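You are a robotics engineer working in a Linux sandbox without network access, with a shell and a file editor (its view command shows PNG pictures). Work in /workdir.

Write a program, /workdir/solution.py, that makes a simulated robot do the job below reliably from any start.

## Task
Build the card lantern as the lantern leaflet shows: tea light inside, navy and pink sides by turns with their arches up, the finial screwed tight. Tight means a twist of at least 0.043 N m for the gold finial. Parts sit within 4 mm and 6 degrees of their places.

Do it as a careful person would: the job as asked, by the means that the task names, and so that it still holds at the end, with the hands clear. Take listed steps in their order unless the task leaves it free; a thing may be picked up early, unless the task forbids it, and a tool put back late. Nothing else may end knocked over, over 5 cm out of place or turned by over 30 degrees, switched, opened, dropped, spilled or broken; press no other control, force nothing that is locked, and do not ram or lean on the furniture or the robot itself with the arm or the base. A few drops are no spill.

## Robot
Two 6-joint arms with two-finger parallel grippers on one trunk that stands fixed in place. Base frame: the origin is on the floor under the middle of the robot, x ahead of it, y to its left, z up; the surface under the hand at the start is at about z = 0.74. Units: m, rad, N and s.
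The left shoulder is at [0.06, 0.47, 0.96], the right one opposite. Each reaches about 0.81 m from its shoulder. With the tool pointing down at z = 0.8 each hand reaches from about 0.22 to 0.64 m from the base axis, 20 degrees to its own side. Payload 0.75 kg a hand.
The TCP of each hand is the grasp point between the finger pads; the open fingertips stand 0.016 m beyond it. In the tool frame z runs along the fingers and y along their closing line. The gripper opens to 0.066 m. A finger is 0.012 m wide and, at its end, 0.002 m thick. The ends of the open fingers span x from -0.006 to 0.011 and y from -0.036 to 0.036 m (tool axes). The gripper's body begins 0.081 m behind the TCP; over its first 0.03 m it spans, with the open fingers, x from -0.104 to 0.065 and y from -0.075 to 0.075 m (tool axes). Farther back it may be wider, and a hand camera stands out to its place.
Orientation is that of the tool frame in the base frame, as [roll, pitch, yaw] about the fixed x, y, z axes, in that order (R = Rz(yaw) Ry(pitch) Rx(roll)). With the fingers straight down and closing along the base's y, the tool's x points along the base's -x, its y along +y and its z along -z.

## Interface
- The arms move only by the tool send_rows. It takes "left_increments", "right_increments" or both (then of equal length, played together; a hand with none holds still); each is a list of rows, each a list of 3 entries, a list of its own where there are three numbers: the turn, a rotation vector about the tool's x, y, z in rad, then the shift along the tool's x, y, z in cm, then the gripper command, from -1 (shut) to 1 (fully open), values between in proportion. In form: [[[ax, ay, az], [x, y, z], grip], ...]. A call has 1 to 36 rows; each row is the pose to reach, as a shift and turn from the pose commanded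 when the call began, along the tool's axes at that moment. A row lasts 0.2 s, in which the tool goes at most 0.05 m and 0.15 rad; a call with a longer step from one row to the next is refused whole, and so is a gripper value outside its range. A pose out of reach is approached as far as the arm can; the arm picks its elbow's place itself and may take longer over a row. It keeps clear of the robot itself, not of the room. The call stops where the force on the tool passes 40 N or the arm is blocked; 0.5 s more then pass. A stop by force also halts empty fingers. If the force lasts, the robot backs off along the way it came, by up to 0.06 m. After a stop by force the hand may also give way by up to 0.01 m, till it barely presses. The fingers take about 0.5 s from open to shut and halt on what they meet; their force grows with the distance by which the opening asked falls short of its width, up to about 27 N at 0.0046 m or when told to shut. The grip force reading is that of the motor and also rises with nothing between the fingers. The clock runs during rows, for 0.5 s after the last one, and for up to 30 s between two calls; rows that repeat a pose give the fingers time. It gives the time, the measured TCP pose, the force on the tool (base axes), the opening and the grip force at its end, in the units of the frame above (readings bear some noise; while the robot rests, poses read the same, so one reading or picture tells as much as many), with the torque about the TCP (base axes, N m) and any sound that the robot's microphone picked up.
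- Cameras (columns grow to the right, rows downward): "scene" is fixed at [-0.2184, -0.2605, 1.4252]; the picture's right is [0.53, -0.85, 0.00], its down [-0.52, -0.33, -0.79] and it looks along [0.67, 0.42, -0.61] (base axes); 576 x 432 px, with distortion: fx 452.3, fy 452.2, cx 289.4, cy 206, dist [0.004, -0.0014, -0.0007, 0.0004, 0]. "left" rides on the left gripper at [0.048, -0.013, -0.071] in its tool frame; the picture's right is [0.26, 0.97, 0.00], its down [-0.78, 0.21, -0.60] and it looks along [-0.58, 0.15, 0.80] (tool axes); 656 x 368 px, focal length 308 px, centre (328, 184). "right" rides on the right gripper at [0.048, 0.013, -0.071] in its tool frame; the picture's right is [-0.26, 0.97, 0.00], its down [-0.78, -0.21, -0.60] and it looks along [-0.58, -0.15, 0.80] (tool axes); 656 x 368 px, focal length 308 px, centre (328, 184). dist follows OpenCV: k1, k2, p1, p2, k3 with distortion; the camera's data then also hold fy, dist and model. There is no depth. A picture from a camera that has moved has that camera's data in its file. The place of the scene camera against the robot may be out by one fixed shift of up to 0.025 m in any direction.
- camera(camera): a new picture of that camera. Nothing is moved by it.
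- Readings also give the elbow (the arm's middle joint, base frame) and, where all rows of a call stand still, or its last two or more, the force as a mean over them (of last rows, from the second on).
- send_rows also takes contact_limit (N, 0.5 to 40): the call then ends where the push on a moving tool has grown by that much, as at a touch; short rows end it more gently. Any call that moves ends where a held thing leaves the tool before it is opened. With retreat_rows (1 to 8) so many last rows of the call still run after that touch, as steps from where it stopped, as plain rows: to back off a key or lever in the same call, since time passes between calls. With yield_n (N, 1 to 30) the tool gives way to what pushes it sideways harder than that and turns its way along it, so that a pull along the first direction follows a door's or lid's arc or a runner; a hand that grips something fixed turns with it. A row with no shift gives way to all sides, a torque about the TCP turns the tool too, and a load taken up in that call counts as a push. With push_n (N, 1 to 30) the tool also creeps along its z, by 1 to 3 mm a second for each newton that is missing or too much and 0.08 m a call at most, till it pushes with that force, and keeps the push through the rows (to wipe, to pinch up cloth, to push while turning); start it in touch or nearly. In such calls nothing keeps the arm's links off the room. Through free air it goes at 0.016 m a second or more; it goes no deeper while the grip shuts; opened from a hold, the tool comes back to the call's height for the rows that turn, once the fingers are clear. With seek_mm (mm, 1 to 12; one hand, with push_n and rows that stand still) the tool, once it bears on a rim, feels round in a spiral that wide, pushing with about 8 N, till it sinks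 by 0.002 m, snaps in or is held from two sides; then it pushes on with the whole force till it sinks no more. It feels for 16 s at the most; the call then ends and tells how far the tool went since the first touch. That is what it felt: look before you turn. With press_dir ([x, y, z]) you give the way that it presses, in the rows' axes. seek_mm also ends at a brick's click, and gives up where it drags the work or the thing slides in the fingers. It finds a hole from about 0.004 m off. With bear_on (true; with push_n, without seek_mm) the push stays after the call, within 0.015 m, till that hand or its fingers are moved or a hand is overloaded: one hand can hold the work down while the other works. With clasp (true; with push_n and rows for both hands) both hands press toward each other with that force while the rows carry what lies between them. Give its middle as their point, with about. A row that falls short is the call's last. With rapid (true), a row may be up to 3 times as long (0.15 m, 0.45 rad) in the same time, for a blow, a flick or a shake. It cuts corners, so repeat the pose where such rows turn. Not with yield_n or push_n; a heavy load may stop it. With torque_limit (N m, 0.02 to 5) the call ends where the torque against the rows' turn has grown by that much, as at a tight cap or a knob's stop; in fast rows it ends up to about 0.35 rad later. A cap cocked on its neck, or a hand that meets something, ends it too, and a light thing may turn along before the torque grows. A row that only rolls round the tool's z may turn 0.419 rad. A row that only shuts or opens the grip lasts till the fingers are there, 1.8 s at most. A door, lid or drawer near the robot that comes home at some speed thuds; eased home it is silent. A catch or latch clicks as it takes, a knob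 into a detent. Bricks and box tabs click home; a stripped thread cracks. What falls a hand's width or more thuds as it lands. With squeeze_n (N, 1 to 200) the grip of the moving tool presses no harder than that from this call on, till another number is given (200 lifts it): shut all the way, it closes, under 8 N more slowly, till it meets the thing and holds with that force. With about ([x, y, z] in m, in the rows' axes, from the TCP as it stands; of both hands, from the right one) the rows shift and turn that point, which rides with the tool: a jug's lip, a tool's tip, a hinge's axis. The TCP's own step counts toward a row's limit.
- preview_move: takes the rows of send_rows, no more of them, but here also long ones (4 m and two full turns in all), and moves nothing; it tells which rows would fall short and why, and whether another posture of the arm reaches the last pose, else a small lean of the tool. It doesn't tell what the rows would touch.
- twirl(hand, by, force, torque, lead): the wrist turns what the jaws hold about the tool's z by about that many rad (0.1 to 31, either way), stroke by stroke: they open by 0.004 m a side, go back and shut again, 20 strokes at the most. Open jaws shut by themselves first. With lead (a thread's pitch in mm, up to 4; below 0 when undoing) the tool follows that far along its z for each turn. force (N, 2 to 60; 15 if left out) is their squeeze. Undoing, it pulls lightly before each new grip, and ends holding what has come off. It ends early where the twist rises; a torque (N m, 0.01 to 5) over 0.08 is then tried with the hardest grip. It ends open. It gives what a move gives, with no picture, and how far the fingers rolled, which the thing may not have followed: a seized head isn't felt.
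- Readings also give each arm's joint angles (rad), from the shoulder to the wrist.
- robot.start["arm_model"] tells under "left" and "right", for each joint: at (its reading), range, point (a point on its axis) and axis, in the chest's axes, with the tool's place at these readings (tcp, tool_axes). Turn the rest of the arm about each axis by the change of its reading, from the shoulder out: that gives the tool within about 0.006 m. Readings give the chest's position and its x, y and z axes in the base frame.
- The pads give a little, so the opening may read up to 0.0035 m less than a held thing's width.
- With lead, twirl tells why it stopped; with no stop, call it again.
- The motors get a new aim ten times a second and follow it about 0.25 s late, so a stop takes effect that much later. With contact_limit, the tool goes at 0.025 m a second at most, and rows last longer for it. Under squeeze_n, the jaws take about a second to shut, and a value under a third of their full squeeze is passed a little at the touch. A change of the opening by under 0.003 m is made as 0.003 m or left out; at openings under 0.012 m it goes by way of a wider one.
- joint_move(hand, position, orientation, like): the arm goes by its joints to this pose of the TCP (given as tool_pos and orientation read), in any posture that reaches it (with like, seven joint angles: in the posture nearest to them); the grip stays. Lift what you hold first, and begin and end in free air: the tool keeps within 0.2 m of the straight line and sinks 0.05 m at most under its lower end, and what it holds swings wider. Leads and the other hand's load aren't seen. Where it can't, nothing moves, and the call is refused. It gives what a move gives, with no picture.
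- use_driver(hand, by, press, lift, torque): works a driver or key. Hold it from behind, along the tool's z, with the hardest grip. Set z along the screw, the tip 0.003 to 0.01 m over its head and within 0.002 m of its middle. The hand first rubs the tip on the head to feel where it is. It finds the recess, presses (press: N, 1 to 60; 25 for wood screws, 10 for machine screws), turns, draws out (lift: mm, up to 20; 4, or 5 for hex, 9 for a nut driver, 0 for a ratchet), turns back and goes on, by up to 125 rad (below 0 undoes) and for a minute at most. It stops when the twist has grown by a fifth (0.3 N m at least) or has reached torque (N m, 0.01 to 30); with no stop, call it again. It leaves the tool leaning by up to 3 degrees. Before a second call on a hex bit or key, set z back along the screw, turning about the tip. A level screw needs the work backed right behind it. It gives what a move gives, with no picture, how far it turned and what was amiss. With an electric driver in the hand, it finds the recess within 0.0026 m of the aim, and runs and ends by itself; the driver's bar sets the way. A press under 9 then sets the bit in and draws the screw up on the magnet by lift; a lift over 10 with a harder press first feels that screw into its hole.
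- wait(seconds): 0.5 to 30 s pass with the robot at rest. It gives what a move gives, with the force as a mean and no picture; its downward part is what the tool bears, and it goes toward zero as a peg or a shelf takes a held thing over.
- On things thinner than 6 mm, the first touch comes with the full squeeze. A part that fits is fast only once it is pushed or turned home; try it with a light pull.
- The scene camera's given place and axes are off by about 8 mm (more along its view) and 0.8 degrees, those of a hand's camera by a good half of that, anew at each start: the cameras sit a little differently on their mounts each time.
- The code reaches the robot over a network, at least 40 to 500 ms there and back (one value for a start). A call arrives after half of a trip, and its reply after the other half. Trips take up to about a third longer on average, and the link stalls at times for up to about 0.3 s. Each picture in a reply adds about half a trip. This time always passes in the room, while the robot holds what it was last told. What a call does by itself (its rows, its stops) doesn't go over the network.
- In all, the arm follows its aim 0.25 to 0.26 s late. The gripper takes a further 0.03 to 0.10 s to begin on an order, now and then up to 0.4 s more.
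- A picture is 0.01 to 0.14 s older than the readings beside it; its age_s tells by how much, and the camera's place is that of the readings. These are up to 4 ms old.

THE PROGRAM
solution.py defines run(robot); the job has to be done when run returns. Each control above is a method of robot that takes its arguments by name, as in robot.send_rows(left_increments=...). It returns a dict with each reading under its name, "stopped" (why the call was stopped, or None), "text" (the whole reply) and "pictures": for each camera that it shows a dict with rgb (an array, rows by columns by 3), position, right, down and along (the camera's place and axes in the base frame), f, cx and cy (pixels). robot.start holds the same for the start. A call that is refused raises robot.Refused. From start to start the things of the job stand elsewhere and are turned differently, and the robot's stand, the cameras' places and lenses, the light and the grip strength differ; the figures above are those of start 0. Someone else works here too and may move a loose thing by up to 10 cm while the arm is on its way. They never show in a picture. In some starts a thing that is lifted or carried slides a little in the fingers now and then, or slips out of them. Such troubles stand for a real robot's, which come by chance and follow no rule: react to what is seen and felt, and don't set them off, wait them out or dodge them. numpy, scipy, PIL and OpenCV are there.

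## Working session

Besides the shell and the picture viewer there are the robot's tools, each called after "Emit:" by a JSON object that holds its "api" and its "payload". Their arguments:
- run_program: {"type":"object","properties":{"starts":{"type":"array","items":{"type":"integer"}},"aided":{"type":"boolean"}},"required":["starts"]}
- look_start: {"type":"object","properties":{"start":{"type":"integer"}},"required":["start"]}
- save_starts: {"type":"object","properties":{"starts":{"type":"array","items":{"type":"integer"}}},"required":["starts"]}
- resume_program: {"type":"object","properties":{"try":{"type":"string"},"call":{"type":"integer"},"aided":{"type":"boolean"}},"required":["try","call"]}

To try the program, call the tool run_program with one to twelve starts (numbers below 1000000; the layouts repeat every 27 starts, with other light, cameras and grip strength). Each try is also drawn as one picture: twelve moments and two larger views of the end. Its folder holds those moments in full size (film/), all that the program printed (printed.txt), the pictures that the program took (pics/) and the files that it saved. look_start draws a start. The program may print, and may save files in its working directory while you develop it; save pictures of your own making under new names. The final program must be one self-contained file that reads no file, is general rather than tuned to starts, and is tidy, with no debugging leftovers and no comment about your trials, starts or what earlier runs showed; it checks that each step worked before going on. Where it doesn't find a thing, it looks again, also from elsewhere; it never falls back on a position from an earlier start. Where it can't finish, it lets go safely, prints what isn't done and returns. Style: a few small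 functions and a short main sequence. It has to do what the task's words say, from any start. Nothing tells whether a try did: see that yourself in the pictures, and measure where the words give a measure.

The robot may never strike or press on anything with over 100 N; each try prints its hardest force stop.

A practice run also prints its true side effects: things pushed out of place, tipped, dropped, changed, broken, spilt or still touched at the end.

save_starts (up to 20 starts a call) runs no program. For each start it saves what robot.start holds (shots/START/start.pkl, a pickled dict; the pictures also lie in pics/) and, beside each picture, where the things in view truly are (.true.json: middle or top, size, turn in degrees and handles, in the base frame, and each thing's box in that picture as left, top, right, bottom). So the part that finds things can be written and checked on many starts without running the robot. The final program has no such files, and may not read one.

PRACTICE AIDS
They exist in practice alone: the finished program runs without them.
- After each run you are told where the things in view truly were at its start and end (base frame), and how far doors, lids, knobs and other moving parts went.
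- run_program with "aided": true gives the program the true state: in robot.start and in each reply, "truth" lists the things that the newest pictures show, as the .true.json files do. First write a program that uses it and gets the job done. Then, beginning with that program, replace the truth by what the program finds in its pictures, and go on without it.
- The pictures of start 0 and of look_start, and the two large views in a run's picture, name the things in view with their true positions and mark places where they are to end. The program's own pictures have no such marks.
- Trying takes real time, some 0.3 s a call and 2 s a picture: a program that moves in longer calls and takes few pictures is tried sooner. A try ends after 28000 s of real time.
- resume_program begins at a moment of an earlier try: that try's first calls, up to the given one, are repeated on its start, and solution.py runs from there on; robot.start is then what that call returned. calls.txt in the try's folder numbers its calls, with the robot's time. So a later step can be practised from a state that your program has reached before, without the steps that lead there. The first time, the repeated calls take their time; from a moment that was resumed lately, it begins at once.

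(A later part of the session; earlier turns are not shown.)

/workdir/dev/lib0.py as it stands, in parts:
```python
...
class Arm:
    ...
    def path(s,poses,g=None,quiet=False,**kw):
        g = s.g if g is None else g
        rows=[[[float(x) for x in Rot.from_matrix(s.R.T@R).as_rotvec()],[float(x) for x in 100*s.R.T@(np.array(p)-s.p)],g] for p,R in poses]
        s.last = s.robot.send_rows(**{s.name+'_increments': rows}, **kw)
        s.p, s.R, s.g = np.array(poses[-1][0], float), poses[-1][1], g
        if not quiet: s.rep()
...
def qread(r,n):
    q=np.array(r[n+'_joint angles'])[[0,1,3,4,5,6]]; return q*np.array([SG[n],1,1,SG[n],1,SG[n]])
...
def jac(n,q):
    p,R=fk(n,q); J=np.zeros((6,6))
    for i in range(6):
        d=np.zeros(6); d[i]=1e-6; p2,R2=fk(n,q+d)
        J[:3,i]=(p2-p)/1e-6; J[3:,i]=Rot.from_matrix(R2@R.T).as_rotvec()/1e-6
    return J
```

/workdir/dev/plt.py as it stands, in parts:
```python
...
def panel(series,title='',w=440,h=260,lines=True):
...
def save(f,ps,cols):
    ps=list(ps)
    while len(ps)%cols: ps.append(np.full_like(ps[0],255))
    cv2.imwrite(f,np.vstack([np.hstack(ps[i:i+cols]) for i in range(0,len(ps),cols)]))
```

View /workdir/dev/b.png

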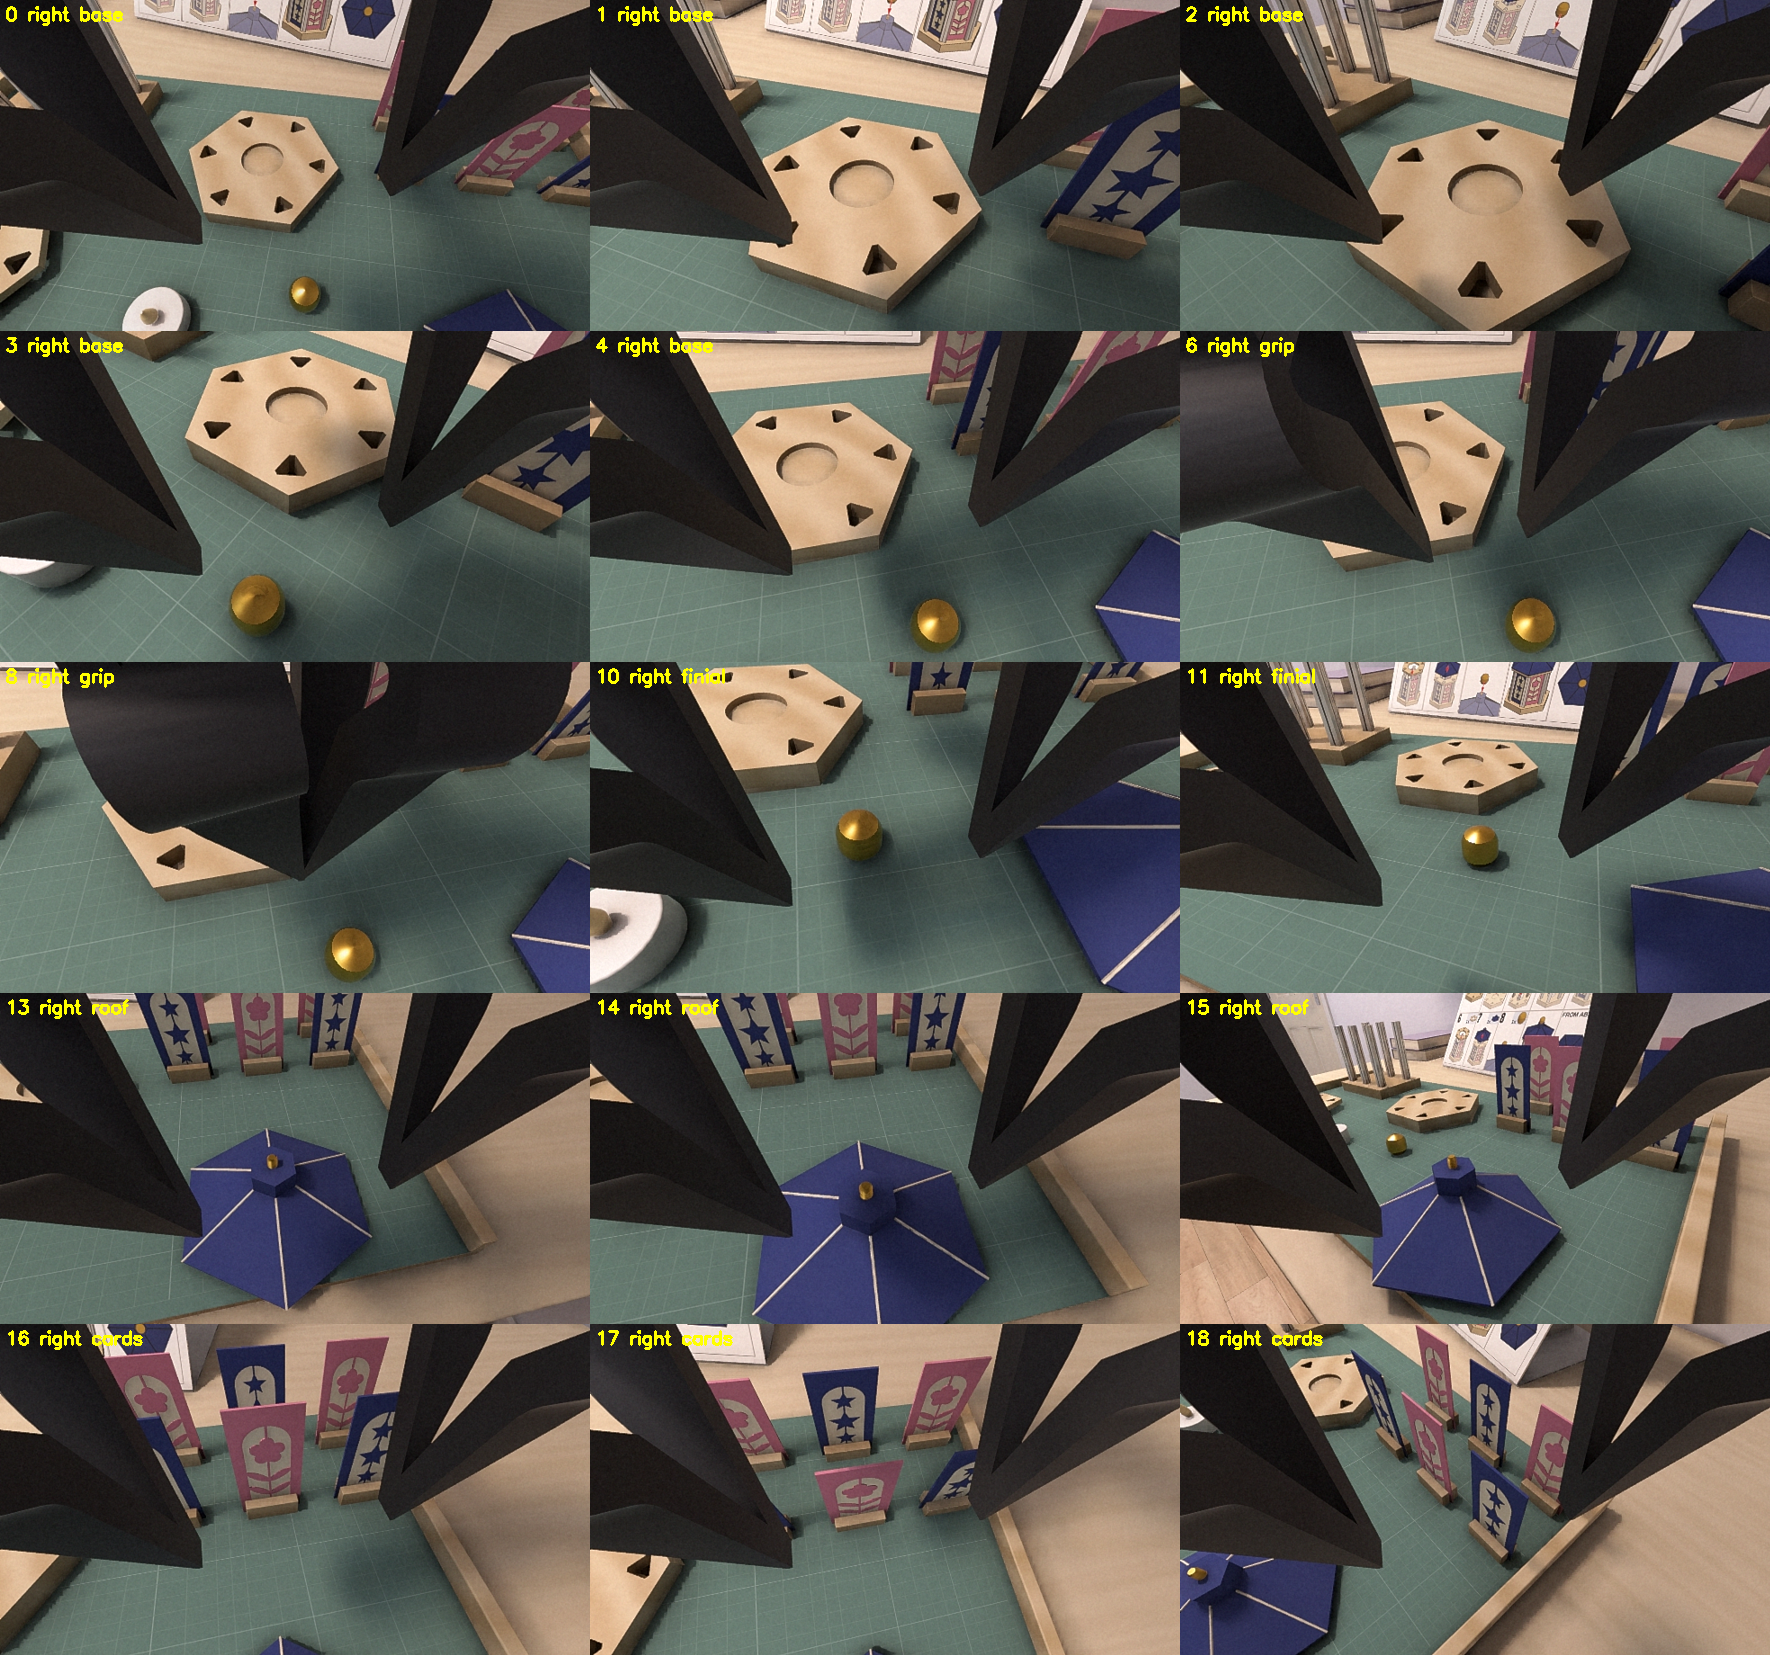

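View /workdir/dev/a.png

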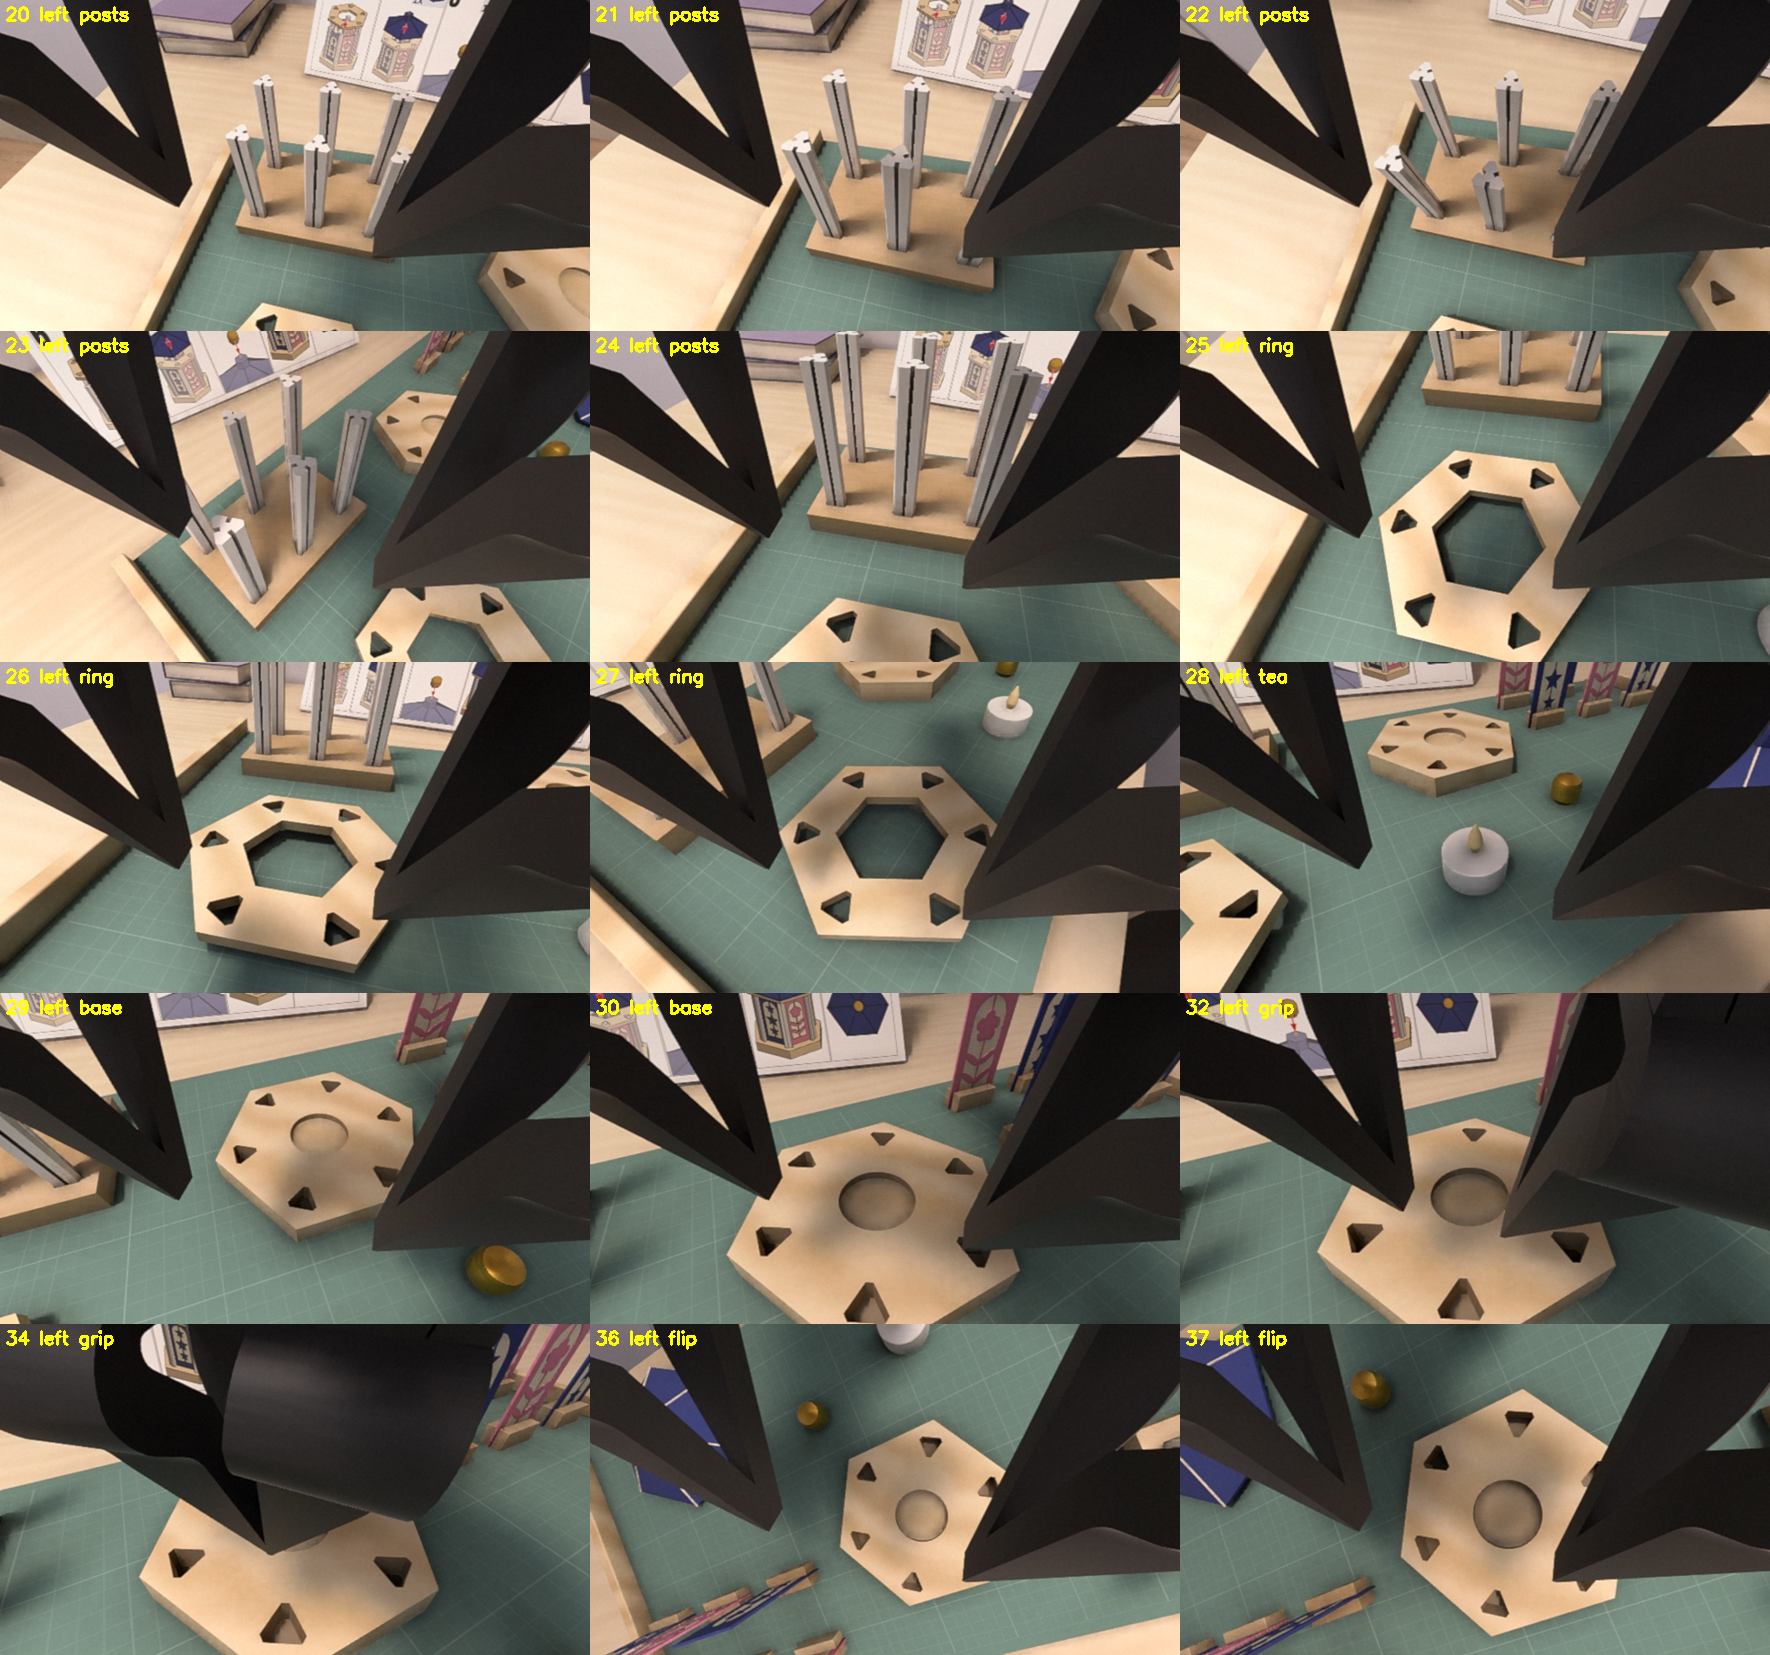

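```bash
cd /workdir; cat > dev/zoom.py <<'E'
import sys, pickle, cv2, numpy as np
def crop(im,x0,y0,w,h,sc,gamma=1.0):
    M=np.array([[sc,0,(-x0+0.5)*sc-0.5],[0,sc,(-y0+0.5)*sc-0.5]],float)
    o=cv2.warpAffine(im,M,(int(w*sc),int(h*sc)),flags=cv2.INTER_CUBIC)
    o=(255*(o/255.)**gamma).astype(np.uint8)
    for x in range(x0,x0+w):
        if x%20==0: X=int((x-x0+0.5)*sc); cv2.line(o,(X,0),(X,8),(0,255,255)); cv2.putText(o,str(x),(X-12,20),0,0.4,(0,255,255))
    for y in range(y0,y0+h):
        if y%20==0: Y=int((y-y0+0.5)*sc); cv2.line(o,(0,Y),(8,Y),(0,255,255)); cv2.putText(o,str(y),(10,Y+4),0,0.4,(0,255,255))
    return o
if __name__=='__main__':
    log=pickle.load(open(sys.argv[1],'rb')); cols=int(sys.argv[2]); ims=[]
    for a in sys.argv[3:]:
        i,x0,y0,w,h=[int(v) for v in a.split(',')]
        ims.append(crop(log[i]['pic']['rgb'][:,:,::-1].copy(),x0,y0,w,h,560/w,0.8)[:420])
        ims[-1]=np.pad(ims[-1],((0,420-ims[-1].shape[0]),(0,560-ims[-1].shape[1]),(0,0)))
    while len(ims)%cols: ims.append(np.zeros_like(ims[0]))
    cv2.imwrite('dev/a.png',np.vstack([np.hstack(ims[i:i+cols]) for i in range(0,len(ims),cols)]))
E
python3 dev/zoom.py runs/006_start0/log.pkl 3 2,280,25,80,60 23,360,115,80,60 22,380,165,80,60 11,280,130,90,68 15,300,130,100,75 18,260,70,100,75 28,270,100,120,90 26,230,10,240,180 15,220,10,240,180
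```

```text
(no output)
```

View /workdir/dev/a.png

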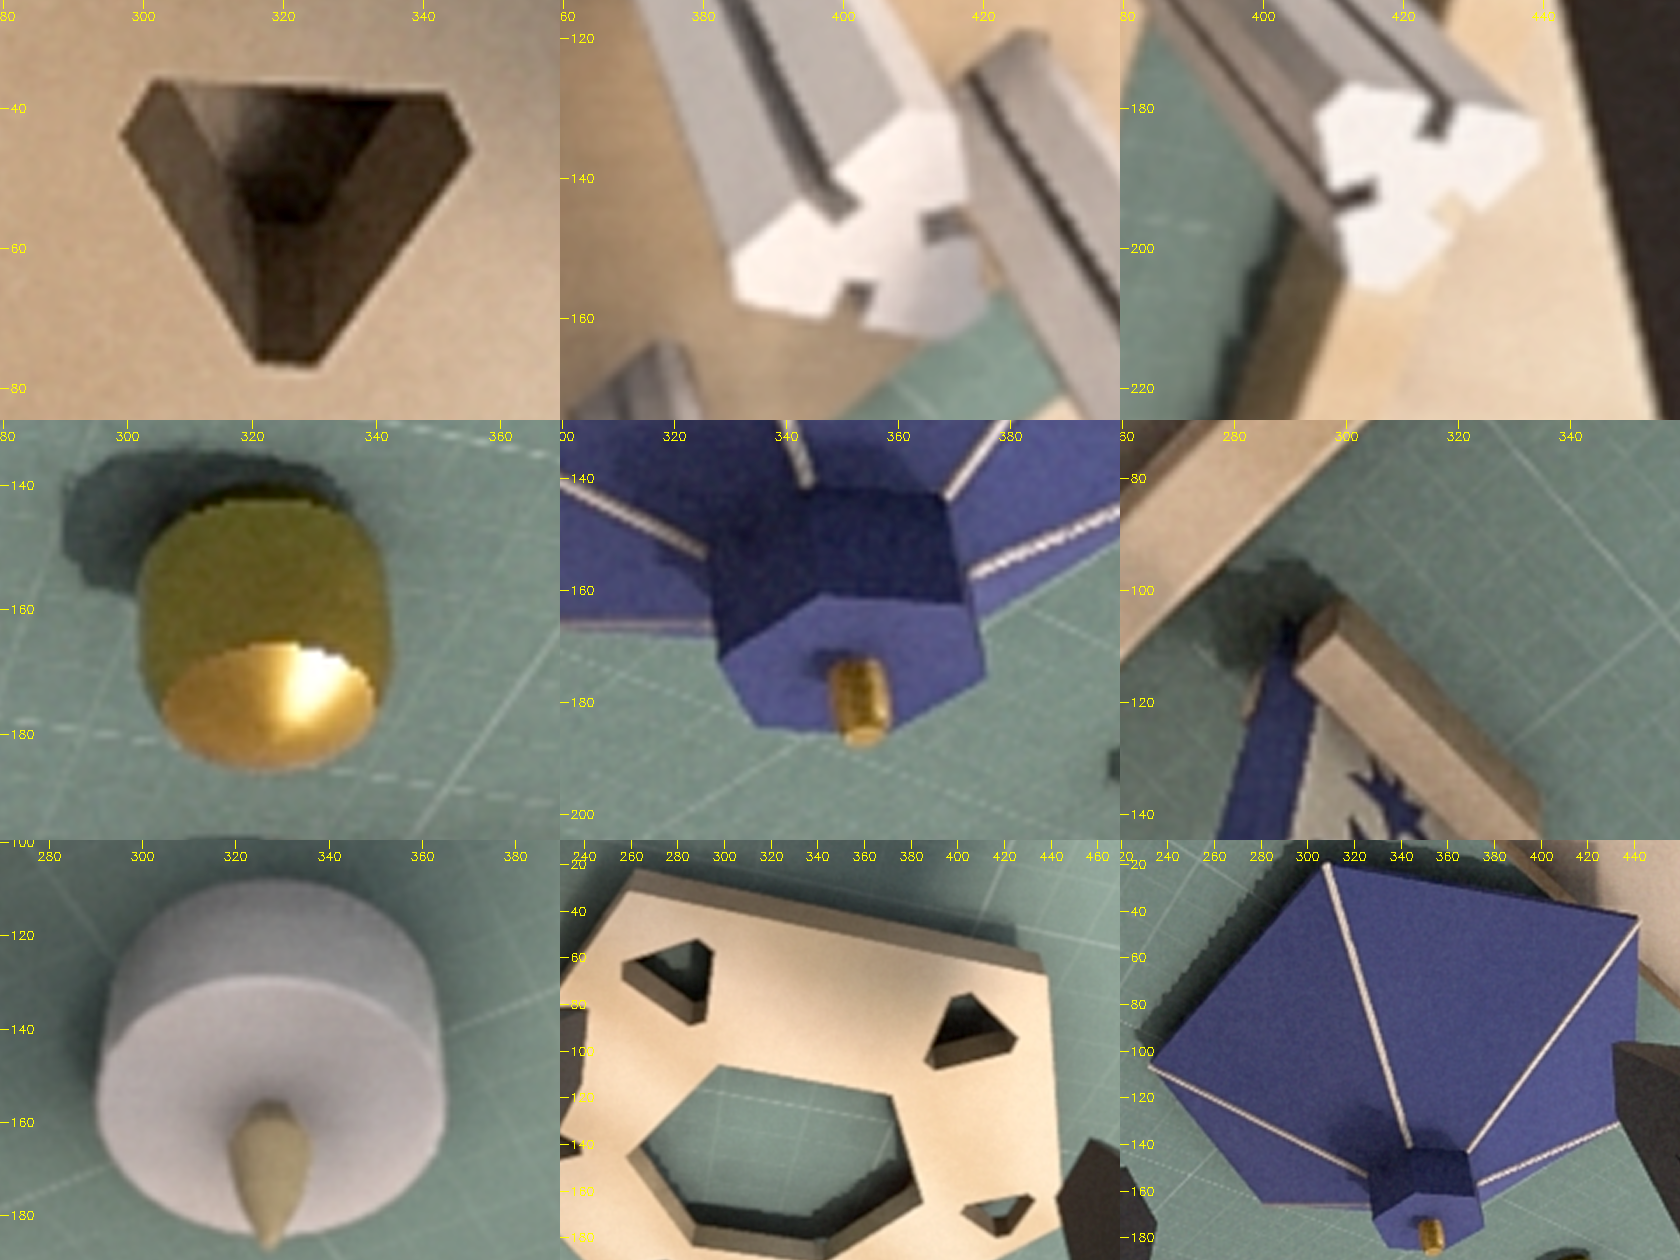

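```bash
cd /workdir; cat > dev/a3.py <<'E'
import sys; sys.path.insert(0,'dev')
from lib0 import *; import plt
np.set_printoptions(precision=2,suppress=True,linewidth=150)
ps={}
for col,(st,b) in enumerate(((0,0),(0,1),(1,2))):
    log=pickle.load(open(f'runs/005_start{st}/log.pkl','rb'))
    B=log[70*b:70*b+70]; n=B[0][0]
    C=np.array([x[2] for x in B]); Q=np.array([qread(x[3],n) for x in B])
    T=np.array([jac(n,q).T@np.r_[x[3][n+'_contact_force'],x[3][n+'_moment']] for x,q in zip(B,Q)])
    for j in range(6):
        e=(Q-C)[:,j]; k=np.polyfit(e,T[:,j],1); print(st,b,j,k,np.std(T[:,j]-np.polyval(k,e)),np.corrcoef(e,T[:,j])[0,1])
        ps[j,col]=plt.panel([(np.arange(70),(e-e.mean())*1000),(np.arange(70),(T[:,j]-T[:,j].mean())/T[:,j].std()*e.std()*1000)],f'j{j} blue q-c, red torque (std {T[:,j].std():.2f})',w=560,h=200)
plt.save('dev/a.png',[ps[j,c] for j in range(5) for c in range(3)],3)
log=pickle.load(open(f'runs/006_start0/log.pkl','rb'))
seen={}
for l in log:
    for t in l['truth'] or []: seen[t['name']]=t
for t in seen.values(): print(t)
E
python3 dev/a3.py
```

```text
0 0 0 [27.62 -0.03] 0.3806564156306575 0.1730425966509282
0 0 1 [129.08  -2.41] 0.6437474988043766 0.9449244865947405
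0 0 2 [173.07  -1.22] 1.3876921147539043 0.4879198823529022
0 0 3 [5.44 0.  ] 0.12450666492654693 0.19970887440703766
0 0 4 [51.1 -0.3] 0.7379284382917626 0.37268754748988164
0 0 5 [ 3.45 -0.03] 0.06242026825418783 0.23201913284408007
0 1 0 [21.61  0.06] 0.20078812683552263 0.25549610022175817
0 1 1 [113.46  -1.49] 0.702674135048456 0.854808908578091
0 1 2 [169.26  -1.39] 0.8200788994929553 0.8163026279651513
0 1 3 [27.88  0.02] 0.11585793088871613 0.7015680913709837
0 1 4 [15.6  -0.39] 0.7002509901537985 0.0966494811340834
0 1 5 [ 4.27 -0.  ] 0.039892965964451986 0.3125223353059243
1 2 0 [57.04  0.09] 0.4113365937076762 0.3843435290889443
1 2 1 [131.06  -2.1 ] 0.7285665361517988 0.9189870584295694
1 2 2 [132.31  -0.85] 1.08808317484697 0.6015168724619031
1 2 3 [19.86 -0.02] 0.14197579688966264 0.5613892724710785
1 2 4 [25.35 -0.17] 0.6349030791074519 0.14460656854960446
1 2 5 [2.88 0.02] 0.06263607492819684 0.18558643684341294
{'name': 'grooved post', 'centre': [0.576, 0.275, 0.81], 'size': [0.014, 0.016, 0.121], 'yaw': -60.0, 'tilt': 0, 'foot_top_z': [0.75, 0.871]}
{'name': 'navy star side', 'centre': [0.58, -0.196, 0.8], 'size': [0.046, 0.002, 0.1], 'yaw': -90.0, 'tilt': 1, 'foot_top_z': [0.75, 0.85]}
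{'name': 'pink flower side', 'centre': [0.58, -0.272, 0.8], 'size': [0.046, 0.002, 0.1], 'yaw': -90.0, 'tilt': 1, 'foot_top_z': [0.75, 0.85]}
{'name': 'battery tea light', 'centre': [0.365, 0.052, 0.768], 'size': [0.037, 0.037, 0.036], 'yaw': -90.0, 'tilt': 0, 'foot_top_z': [0.75, 0.786]}
{'name': 'crown ring', 'centre': [0.385, 0.215, 0.762], 'size': [0.136, 0.118, 0.007], 'yaw': -90.0, 'tilt': 0, 'foot_top_z': [0.759, 0.766]}
{'name': 'lantern roof', 'centre': [0.347, -0.183, 0.78], 'size': [0.142, 0.123, 0.06], 'yaw': 177.0, 'tilt': 0, 'foot_top_z': [0.75, 0.81], 'handles': [[0.347, -0.183, 0.795]]}
{'name': 'gold finial', 'centre': [0.394, -0.042, 0.761], 'size': [0.022, 0.022, 0.022], 'yaw': 132.0, 'tilt': 0, 'foot_top_z': [0.75, 0.772]}
```

View /workdir/dev/a.png

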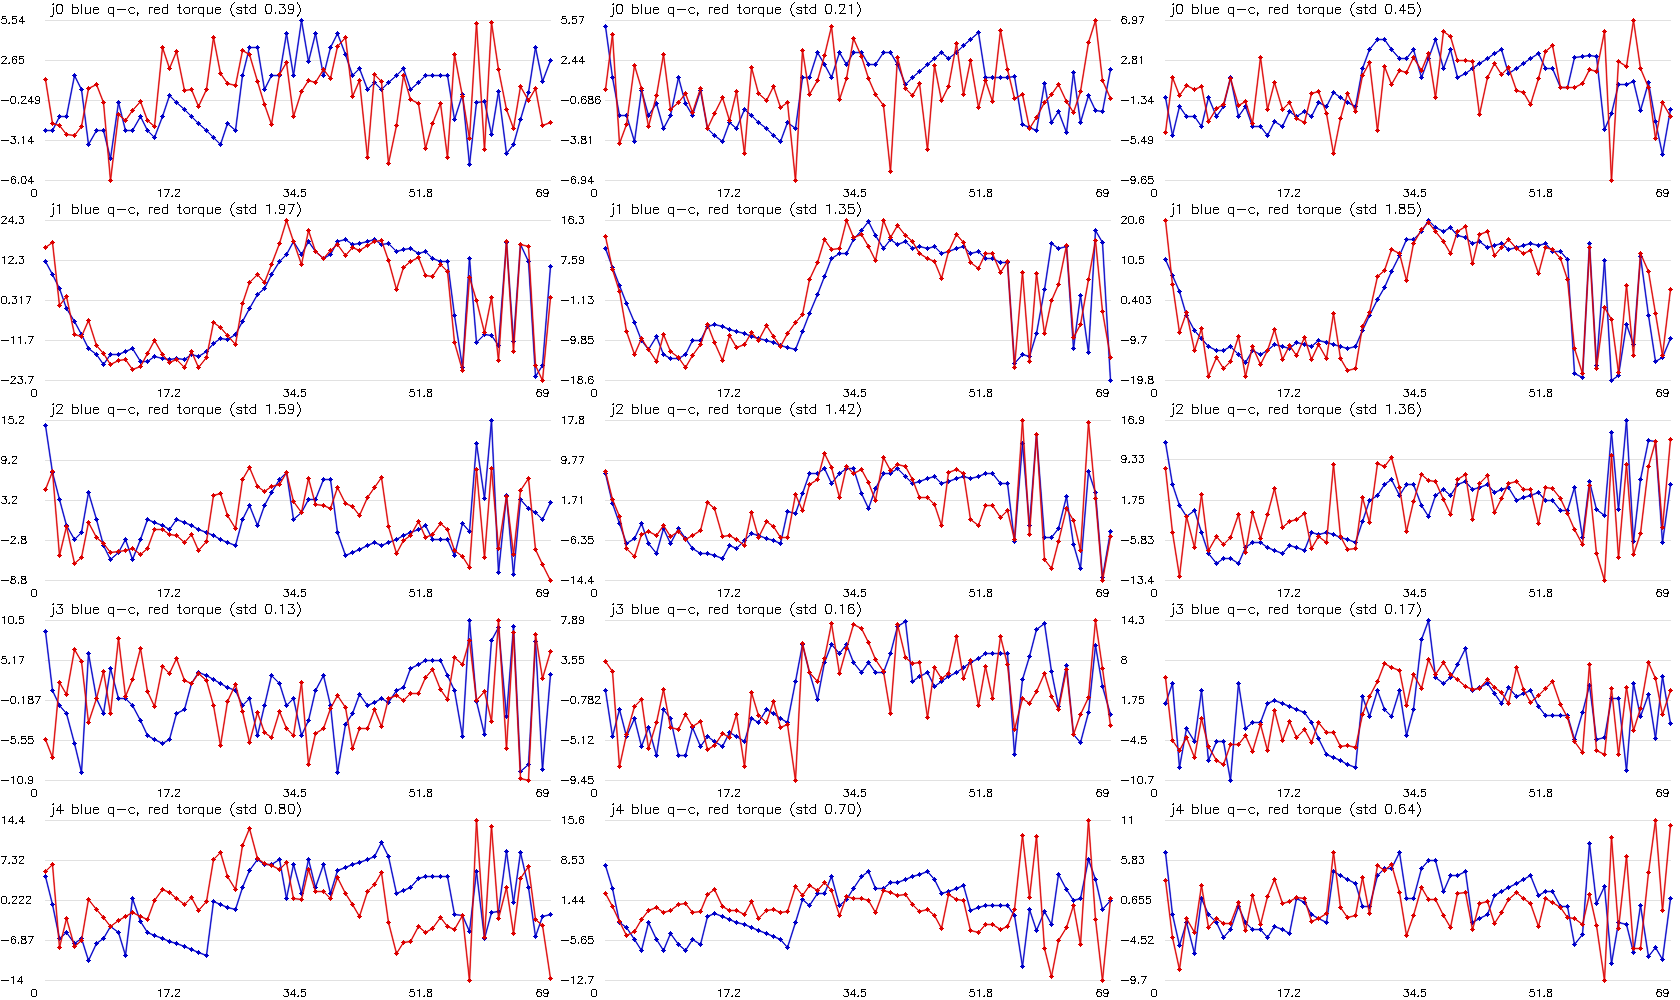

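```bash
cd /workdir; cat > dev/v0.py <<'E'
import numpy as np, cv2
from scipy.spatial.transform import Rotation as Rot
def T_(R=np.eye(3),p=(0,0,0)):
    T=np.eye(4); T[:3,:3]=R; T[:3,3]=p; return T
def inv(T): return T_(T[:3,:3].T,-T[:3,:3].T@T[:3,3])
def ap(T,P): return P@T[:3,:3].T+T[:3,3]
def tw(v): return T_(Rot.from_rotvec(v[3:]).as_matrix(),v[:3])
def untw(T): return np.r_[T[:3,3],Rot.from_matrix(T[:3,:3]).as_rotvec()]
def Z(deg,p=(0,0,0)): return T_(Rot.from_euler('z',deg,degrees=True).as_matrix(),p)
def campose(pic):
    R=np.array([pic['right'],pic['down'],pic['along']]).T; u,_,v=np.linalg.svd(R); return T_(u@v,pic['position'])
def ngon(r,n,ph=0): a=np.radians(ph)+2*np.pi*np.arange(n)/n; return r*np.c_[np.cos(a),np.sin(a)]
def rect(x0,x1,y0,y1): return np.array([[x0,y0],[x1,y0],[x1,y1],[x0,y1]],float)
def tri(a,b):
    # faces at distance a (normals 0,120,240), corner flats at b
    h=(b-a*0.5)/np.sin(np.pi/3); P=[]
    for k in range(3):
        R=Z(120*k)[:2,:2]; P+= [R@[a,-h],R@[a,h]]
    return np.array(P)
class Shape:
    def __init__(s): s.E=[]; s.solids=[]
    def edge(s,a,b,n1,n2,smooth=0,tag=0): s.E.append(np.r_[a,b,n1,n2,smooth,tag])
    def loft(s,rings,T=np.eye(4),smooth=False,solid=True,skip=(),tag=0,sides=True):
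        V=[ap(T,np.c_[P,np.full(len(P),z)]) for P,z in rings]; up=T[:3,2]; N=[]
        for A,B in zip(V,V[1:]):
            n=np.cross(np.roll(A,-1,0)-A+np.roll(B,-1,0)-B,B-A); N.append(n/np.linalg.norm(n,axis=1)[:,None])
        m=len(V[0]); F=[np.tile(-up,(m,1))]+N+[np.tile(up,(m,1))]
        for k,A in enumerate(V):
            if k in skip: continue
            for i in range(m): s.edge(A[i],A[(i+1)%m],F[k][i],F[k+1][i],F[k][i]@F[k+1][i]>0.9,tag)
        if sides:
          for k,n in enumerate(N):
            for i in range(m): s.edge(V[k][i],V[k+1][i],n[i-1],n[i],smooth,tag)
        if solid:
            n=np.vstack(N+[-up,up]); p=np.vstack(V[:-1]+[V[0][0],V[-1][0]]); s.solids.append(np.c_[n,-(n*p).sum(1)])
        return s
    def rim(s,P,z,T=np.eye(4),tag=0):
        A=ap(T,np.c_[P,np.full(len(P),z)])
        for i in range(len(A)): s.edge(A[i],A[(i+1)%len(A)],T[:3,2],T[:3,2],0,tag)
        return s
    def done(s): s.E=np.array(s.E); return s
def proj(Pc,K): return Pc[:,:2]/np.maximum(Pc[:,2:],1e-4)*K[0]+K[1:]
def hidden(P,eye,solids,eps=3e-4):
    h=np.zeros(len(P),bool)
    for S in solids:
        a=S[:,:3]@eye+S[:,3]+eps; b=P@S[:,:3].T+S[:,3]+eps
        with np.errstate(divide='ignore',invalid='ignore'): t=a/(a-b)
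        t0=np.where((a>0)&(b<=0),t,0).max(1); t1=np.where((a<=0)&(b>0),t,1).min(1)
        h|=(t0<t1)&~((a>0)&(b>0)).any(1)
    return h
def samples(shape,Tco,K,size,gap=3.0,trim=1.5):
    E=shape.E; eye=inv(Tco)[:3,3]; a,b=E[:,:3],E[:,3:6]
    v=eye-(a+b)/2; v/=np.linalg.norm(v,axis=1)[:,None]
    f1=(v*E[:,6:9]).sum(1)>0; f2=(v*E[:,9:12]).sum(1)>0
    A,B=ap(Tco,a),ap(Tco,b)
    ok=np.where(E[:,12]>0,f1!=f2,f1|f2)&(np.maximum(A[:,2],B[:,2])>0.02)
    L=np.linalg.norm(b-a,axis=1)*K[0]/np.maximum((A[:,2]+B[:,2])/2,0.06)
    ok2=np.minimum(A[:,2],B[:,2])>0.02
    L=np.where(ok2,np.minimum(np.linalg.norm(proj(A,K)-proj(B,K),axis=1),900),L)
    n=np.where(ok&(L>1.5),np.maximum(((L-2*trim)/gap).astype(int),1),0)
    i=np.repeat(np.arange(len(E)),n); k=np.arange(len(i))-np.repeat(np.cumsum(n)-n,n)
    t=0.5+((k+0.5)/n[i]-0.5)*np.maximum(1-2*trim/L[i],0)
    P=a[i]+(b-a)[i]*t[:,None]; Pc=ap(Tco,P); u=proj(Pc,K)
    d=proj(Pc+(B-A)[i]*1e-3,K)-u; d/=np.linalg.norm(d,axis=1)[:,None]+1e-12
    keep=(Pc[:,2]>0.02)&(u>3).all(1)&(u<np.array(size)-4).all(1)
    return i[keep],t[keep],P[keep],u[keep],np.c_[-d[:,1],d[:,0]][keep]
def profile(img,u,n,r,step=0.5):
    s=np.arange(-r,r+step/2,step); d=np.c_[n[:,1],-n[:,0]]; out=0
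    for o in (-1,0,1):
        q=(u+o*d)[:,None]+n[:,None]*s[None,:,None]
        out=out+cv2.remap(img,q[...,0].astype('f'),q[...,1].astype('f'),cv2.INTER_CUBIC,borderMode=cv2.BORDER_REPLICATE)/3
    return s,out
from scipy.ndimage import gaussian_filter1d
def peaks(img,u,n,r,thr=3.0):
    s,pr=profile(img,u,n,r+2)
    g=np.linalg.norm(gaussian_filter1d(pr,1.2,axis=1,order=1).reshape(len(u),len(s),-1),axis=2)*2
    a,b,c=g[:,:-2],g[:,1:-1],g[:,2:]; pk=(b>a)&(b>=c)&(b>thr)&(np.abs(s[1:-1])<=r)
    off=s[1:-1]+0.25*(a-c)/np.minimum(a-2*b+c,-1e-6)
    return off,np.where(pk,b,0)
def match(img,u,n,r):
    off,g=peaks(img,u,n,r)
    sc=np.sqrt(g)*np.exp(-0.5*(np.clip(off,-99,99)/(0.7*r))**2); j=sc.argmax(1); k=np.arange(len(u))
    return off[k,j],g[k,j]
E
cat > dev/geo.py <<'E'
import sys; sys.path.insert(0,'dev')
from v0 import *
import pickle
G=dict(pr=0.072,hr=0.052,ha=0.006,hb=0.009,rr=0.0195,ph=0.018,
 sx0=-0.003,sx1=0.093,sy0=0.143,sy1=0.283,sh=0.018,
 pa=0.0055,pb=0.0085,pl=0.121,px=0.0145,py=0.1615,pdx=0.058,pdy=0.052,
 cw=0.018,ct0=0.0015,ct1=0.009,chh=0.012,cx=0.013,cy=-0.13,cdx=0.066,
 ro=0.068,ri=0.036,rhr=0.052,rha=0.0065,rhb=0.0095,rz0=0.009,rz1=0.016,rx=-0.117,ry=0.205,
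 bx0=-0.215,bx1=0.125,by=0.318,bh=0.012)
def model(G):
    g=type('g',(),G); s=Shape()
    s.loft([(ngon(g.pr,6,30),0),(ngon(g.pr,6,30),g.ph)],skip=(0,),tag=1)
    for k in range(6): s.rim(tri(g.ha,g.hb),g.ph,Z(30+60*k)@Z(0,(g.hr,0,0)),tag=2)
    s.rim(ngon(g.rr,32),g.ph,tag=3)
    r=rect(g.sx0,g.sx1,g.sy0,g.sy1); s.loft([(r,0),(r,g.sh)],skip=(0,),tag=4)
    for i in range(2):
        for j in range(3):
            s.loft([(tri(g.pa,g.pb),g.sh),(tri(g.pa,g.pb),g.pl)],Z(180,(g.px+i*g.pdx,g.py+j*g.pdy,0)),skip=(0,),tag=5)
            r=rect(-g.ct1,-g.ct0,-g.cw,g.cw); s.loft([(r,0),(r,g.chh)],Z(0,(g.cx+i*g.cdx,g.cy-0.076*j,0)),skip=(0,),tag=6)
            r=rect(-.002,.001,-.023,.023); o=Shape().loft([(r,0),(r,.1)],Z(0,(g.cx+i*g.cdx,g.cy-0.076*j,0))); s.solids+=o.solids
    T=Z(0,(g.rx,g.ry,0))
    s.loft([(ngon(g.ro,6,30),g.rz0),(ngon(g.ro,6,30),g.rz1)],T,tag=7); s.rim(ngon(g.ri,6,30),g.rz1,T,tag=7)
    for k in range(6): s.rim(tri(g.rha,g.rhb),g.rz1,T@Z(30+60*k)@Z(0,(g.rhr,0,0)),tag=8)
    s.edge([g.bx1,-.3,0],[g.bx1,.3,0],[0,0,1],[0,0,1],0,9)
    s.edge([g.bx0,-.3,0],[g.bx0,.3,0],[0,0,1],[0,0,1],0,9)
    return s.done()
K=np.array([308,327.5,183.5])
def fingermask(log,arm):
    M=np.median([l['pic']['rgb'].max(2) for l in log if l['arm']==arm and l['tag']!='grip'],0)
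    M=np.max([cv2.blur(l['pic']['rgb'].max(2),(3,3)) for l in log if l['arm']==arm and l['tag']!='grip'],0)
    return cv2.dilate((M<100).astype('uint8'),np.ones((9,9)))>0
def vis(s,Tco,mask):
    i,t,P,u,n=samples(s,Tco,K,(656,368))
    ok=~hidden(P,inv(Tco)[:3,3],s.solids)&~mask[u[:,1].astype(int),u[:,0].astype(int)]
    return i[ok],t[ok],P[ok],u[ok],n[ok]
def draw(im,u,sc=2,col=(0,0,255)):
    o=cv2.resize(im[:,:,::-1],None,fx=sc,fy=sc,interpolation=cv2.INTER_CUBIC)
    for p in (u+0.5)*sc-0.5: cv2.circle(o,(int(round(p[0])),int(round(p[1]))),1,col,-1)
    return o
def coarse(img,u,n,r=50):
    gx=cv2.Sobel(cv2.GaussianBlur(img,(0,0),1.5),-1,1,0)/8; gy=cv2.Sobel(cv2.GaussianBlur(img,(0,0),1.5),-1,0,1)/8
    M=[np.pad(cv2.GaussianBlur(np.minimum(np.linalg.norm(gx*np.cos(a)+gy*np.sin(a),axis=2),15).astype('f'),(0,0),1.5),r+60) for a in np.arange(8)*np.pi/8]
    best=(0,)
    c=u.mean(0)
    for sc in (0.92,0.96,1,1.04,1.08):
      for a in (-4,-2,0,2,4):
        R=Z(a)[:2,:2]*sc; v=np.round((u-c)@R.T+c).astype(int)+60; b=np.round(np.arctan2(n[:,1],n[:,0])/(np.pi/8)).astype(int)%8
        S=sum(M[k][y:y+2*r+1,x:x+2*r+1] for (x,y),k in zip(v[::2],b[::2]))
        y,x=np.unravel_index(S.argmax(),S.shape)
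        if S.max()>best[0]: best=(S.max(),v-60+[x-r,y-r])
    return best[1]
def jacc(Pc,n):
    x,y,z=Pc.T; g=K[0]*np.c_[n[:,0]/z,n[:,1]/z,-(n[:,0]*x+n[:,1]*y)/z**2]; return np.c_[g,np.cross(Pc,g)]
def step(Tco,P,m,n,w,c=1.0,it=4):
    for _ in range(it):
        Pc=ap(Tco,P); e=((m-proj(Pc,K))*n).sum(1); J=jacc(Pc,n); W=w/(1+(e/c)**2)
        Tco=tw(np.linalg.solve(J.T@(J*W[:,None])+np.diag([1e5]*3+[3e3]*3),J.T@(W*e)))@Tco
    return Tco,e
if __name__=='__main__':
    log=pickle.load(open('runs/006_start0/log.pkl','rb')); B=Z(0,(0.502,0.01,0.75)); s=model(G)
    masks={a:fingermask(log,a) for a in ('left','right')}; ims=[]; poses={}
    for k in (0,2,16,21,24,25,27,29,37):
        l=log[k]; img=l['pic']['rgb'].astype('f'); Tco=inv(campose(l['pic']))@B
        i,t,P,u,n=vis(s,Tco,masks[l['arm']]); m=coarse(img,u,n).astype(float)
        Tco,e=step(Tco,np.r_[P,P],np.r_[m,m],np.r_[n,n[:,::-1]*[1,-1]],np.ones(2*len(P)),10)
        for r in (8,6,4,4):
            i,t,P,u,n=vis(s,Tco,masks[l['arm']]); o,g=match(img,u,n,r); Tco,e=step(Tco,P,u+o[:,None]*n,n,(g>0)*1.,r/3)
        d=untw(inv(campose(l['pic']))@B@inv(Tco)); print(k,np.round(d[:3]*1000,1),np.round(np.degrees(d[3:]),2),np.median(np.abs(e)))
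        ims.append(draw(l['pic']['rgb'],u,1)[:,60:-60]); poses[k]=Tco
    cv2.imwrite('dev/a.png',np.vstack([np.hstack(ims[i:i+3]) for i in (0,3,6)]))
E
python3 dev/geo.py
```

```text
0 [ 1.3 -3.7 -1.5] [-1.47  0.69 -2.42] 0.8618279435126486
2 [ 2.7  2.  -3.1] [-0.    0.32 -2.31] 0.9156756286628904
16 [-5.6 -5.7 -1.9] [-1.72  2.3  -2.97] 0.3234794799200151
21 [-4.8 -5.   2.9] [-3.29 -0.22  2.21] 0.46000984035083836
24 [-5.8 -2.9  2.8] [-2.81 -1.19  2.53] 0.5159859543523921
25 [-6.8 -0.1  5.6] [-2.21 -0.22  2.37] 0.7799266464846265
27 [-6.7  4.   5.3] [ 0.22 -0.32  3.27] 0.5882922974355287
29 [-7.3 -1.6  0.9] [-2.04  0.03  2.38] 0.5238258900957148
37 [-0.8  3.3  1.9] [-0.62 -0.73  2.64] 0.5749801685028209
```

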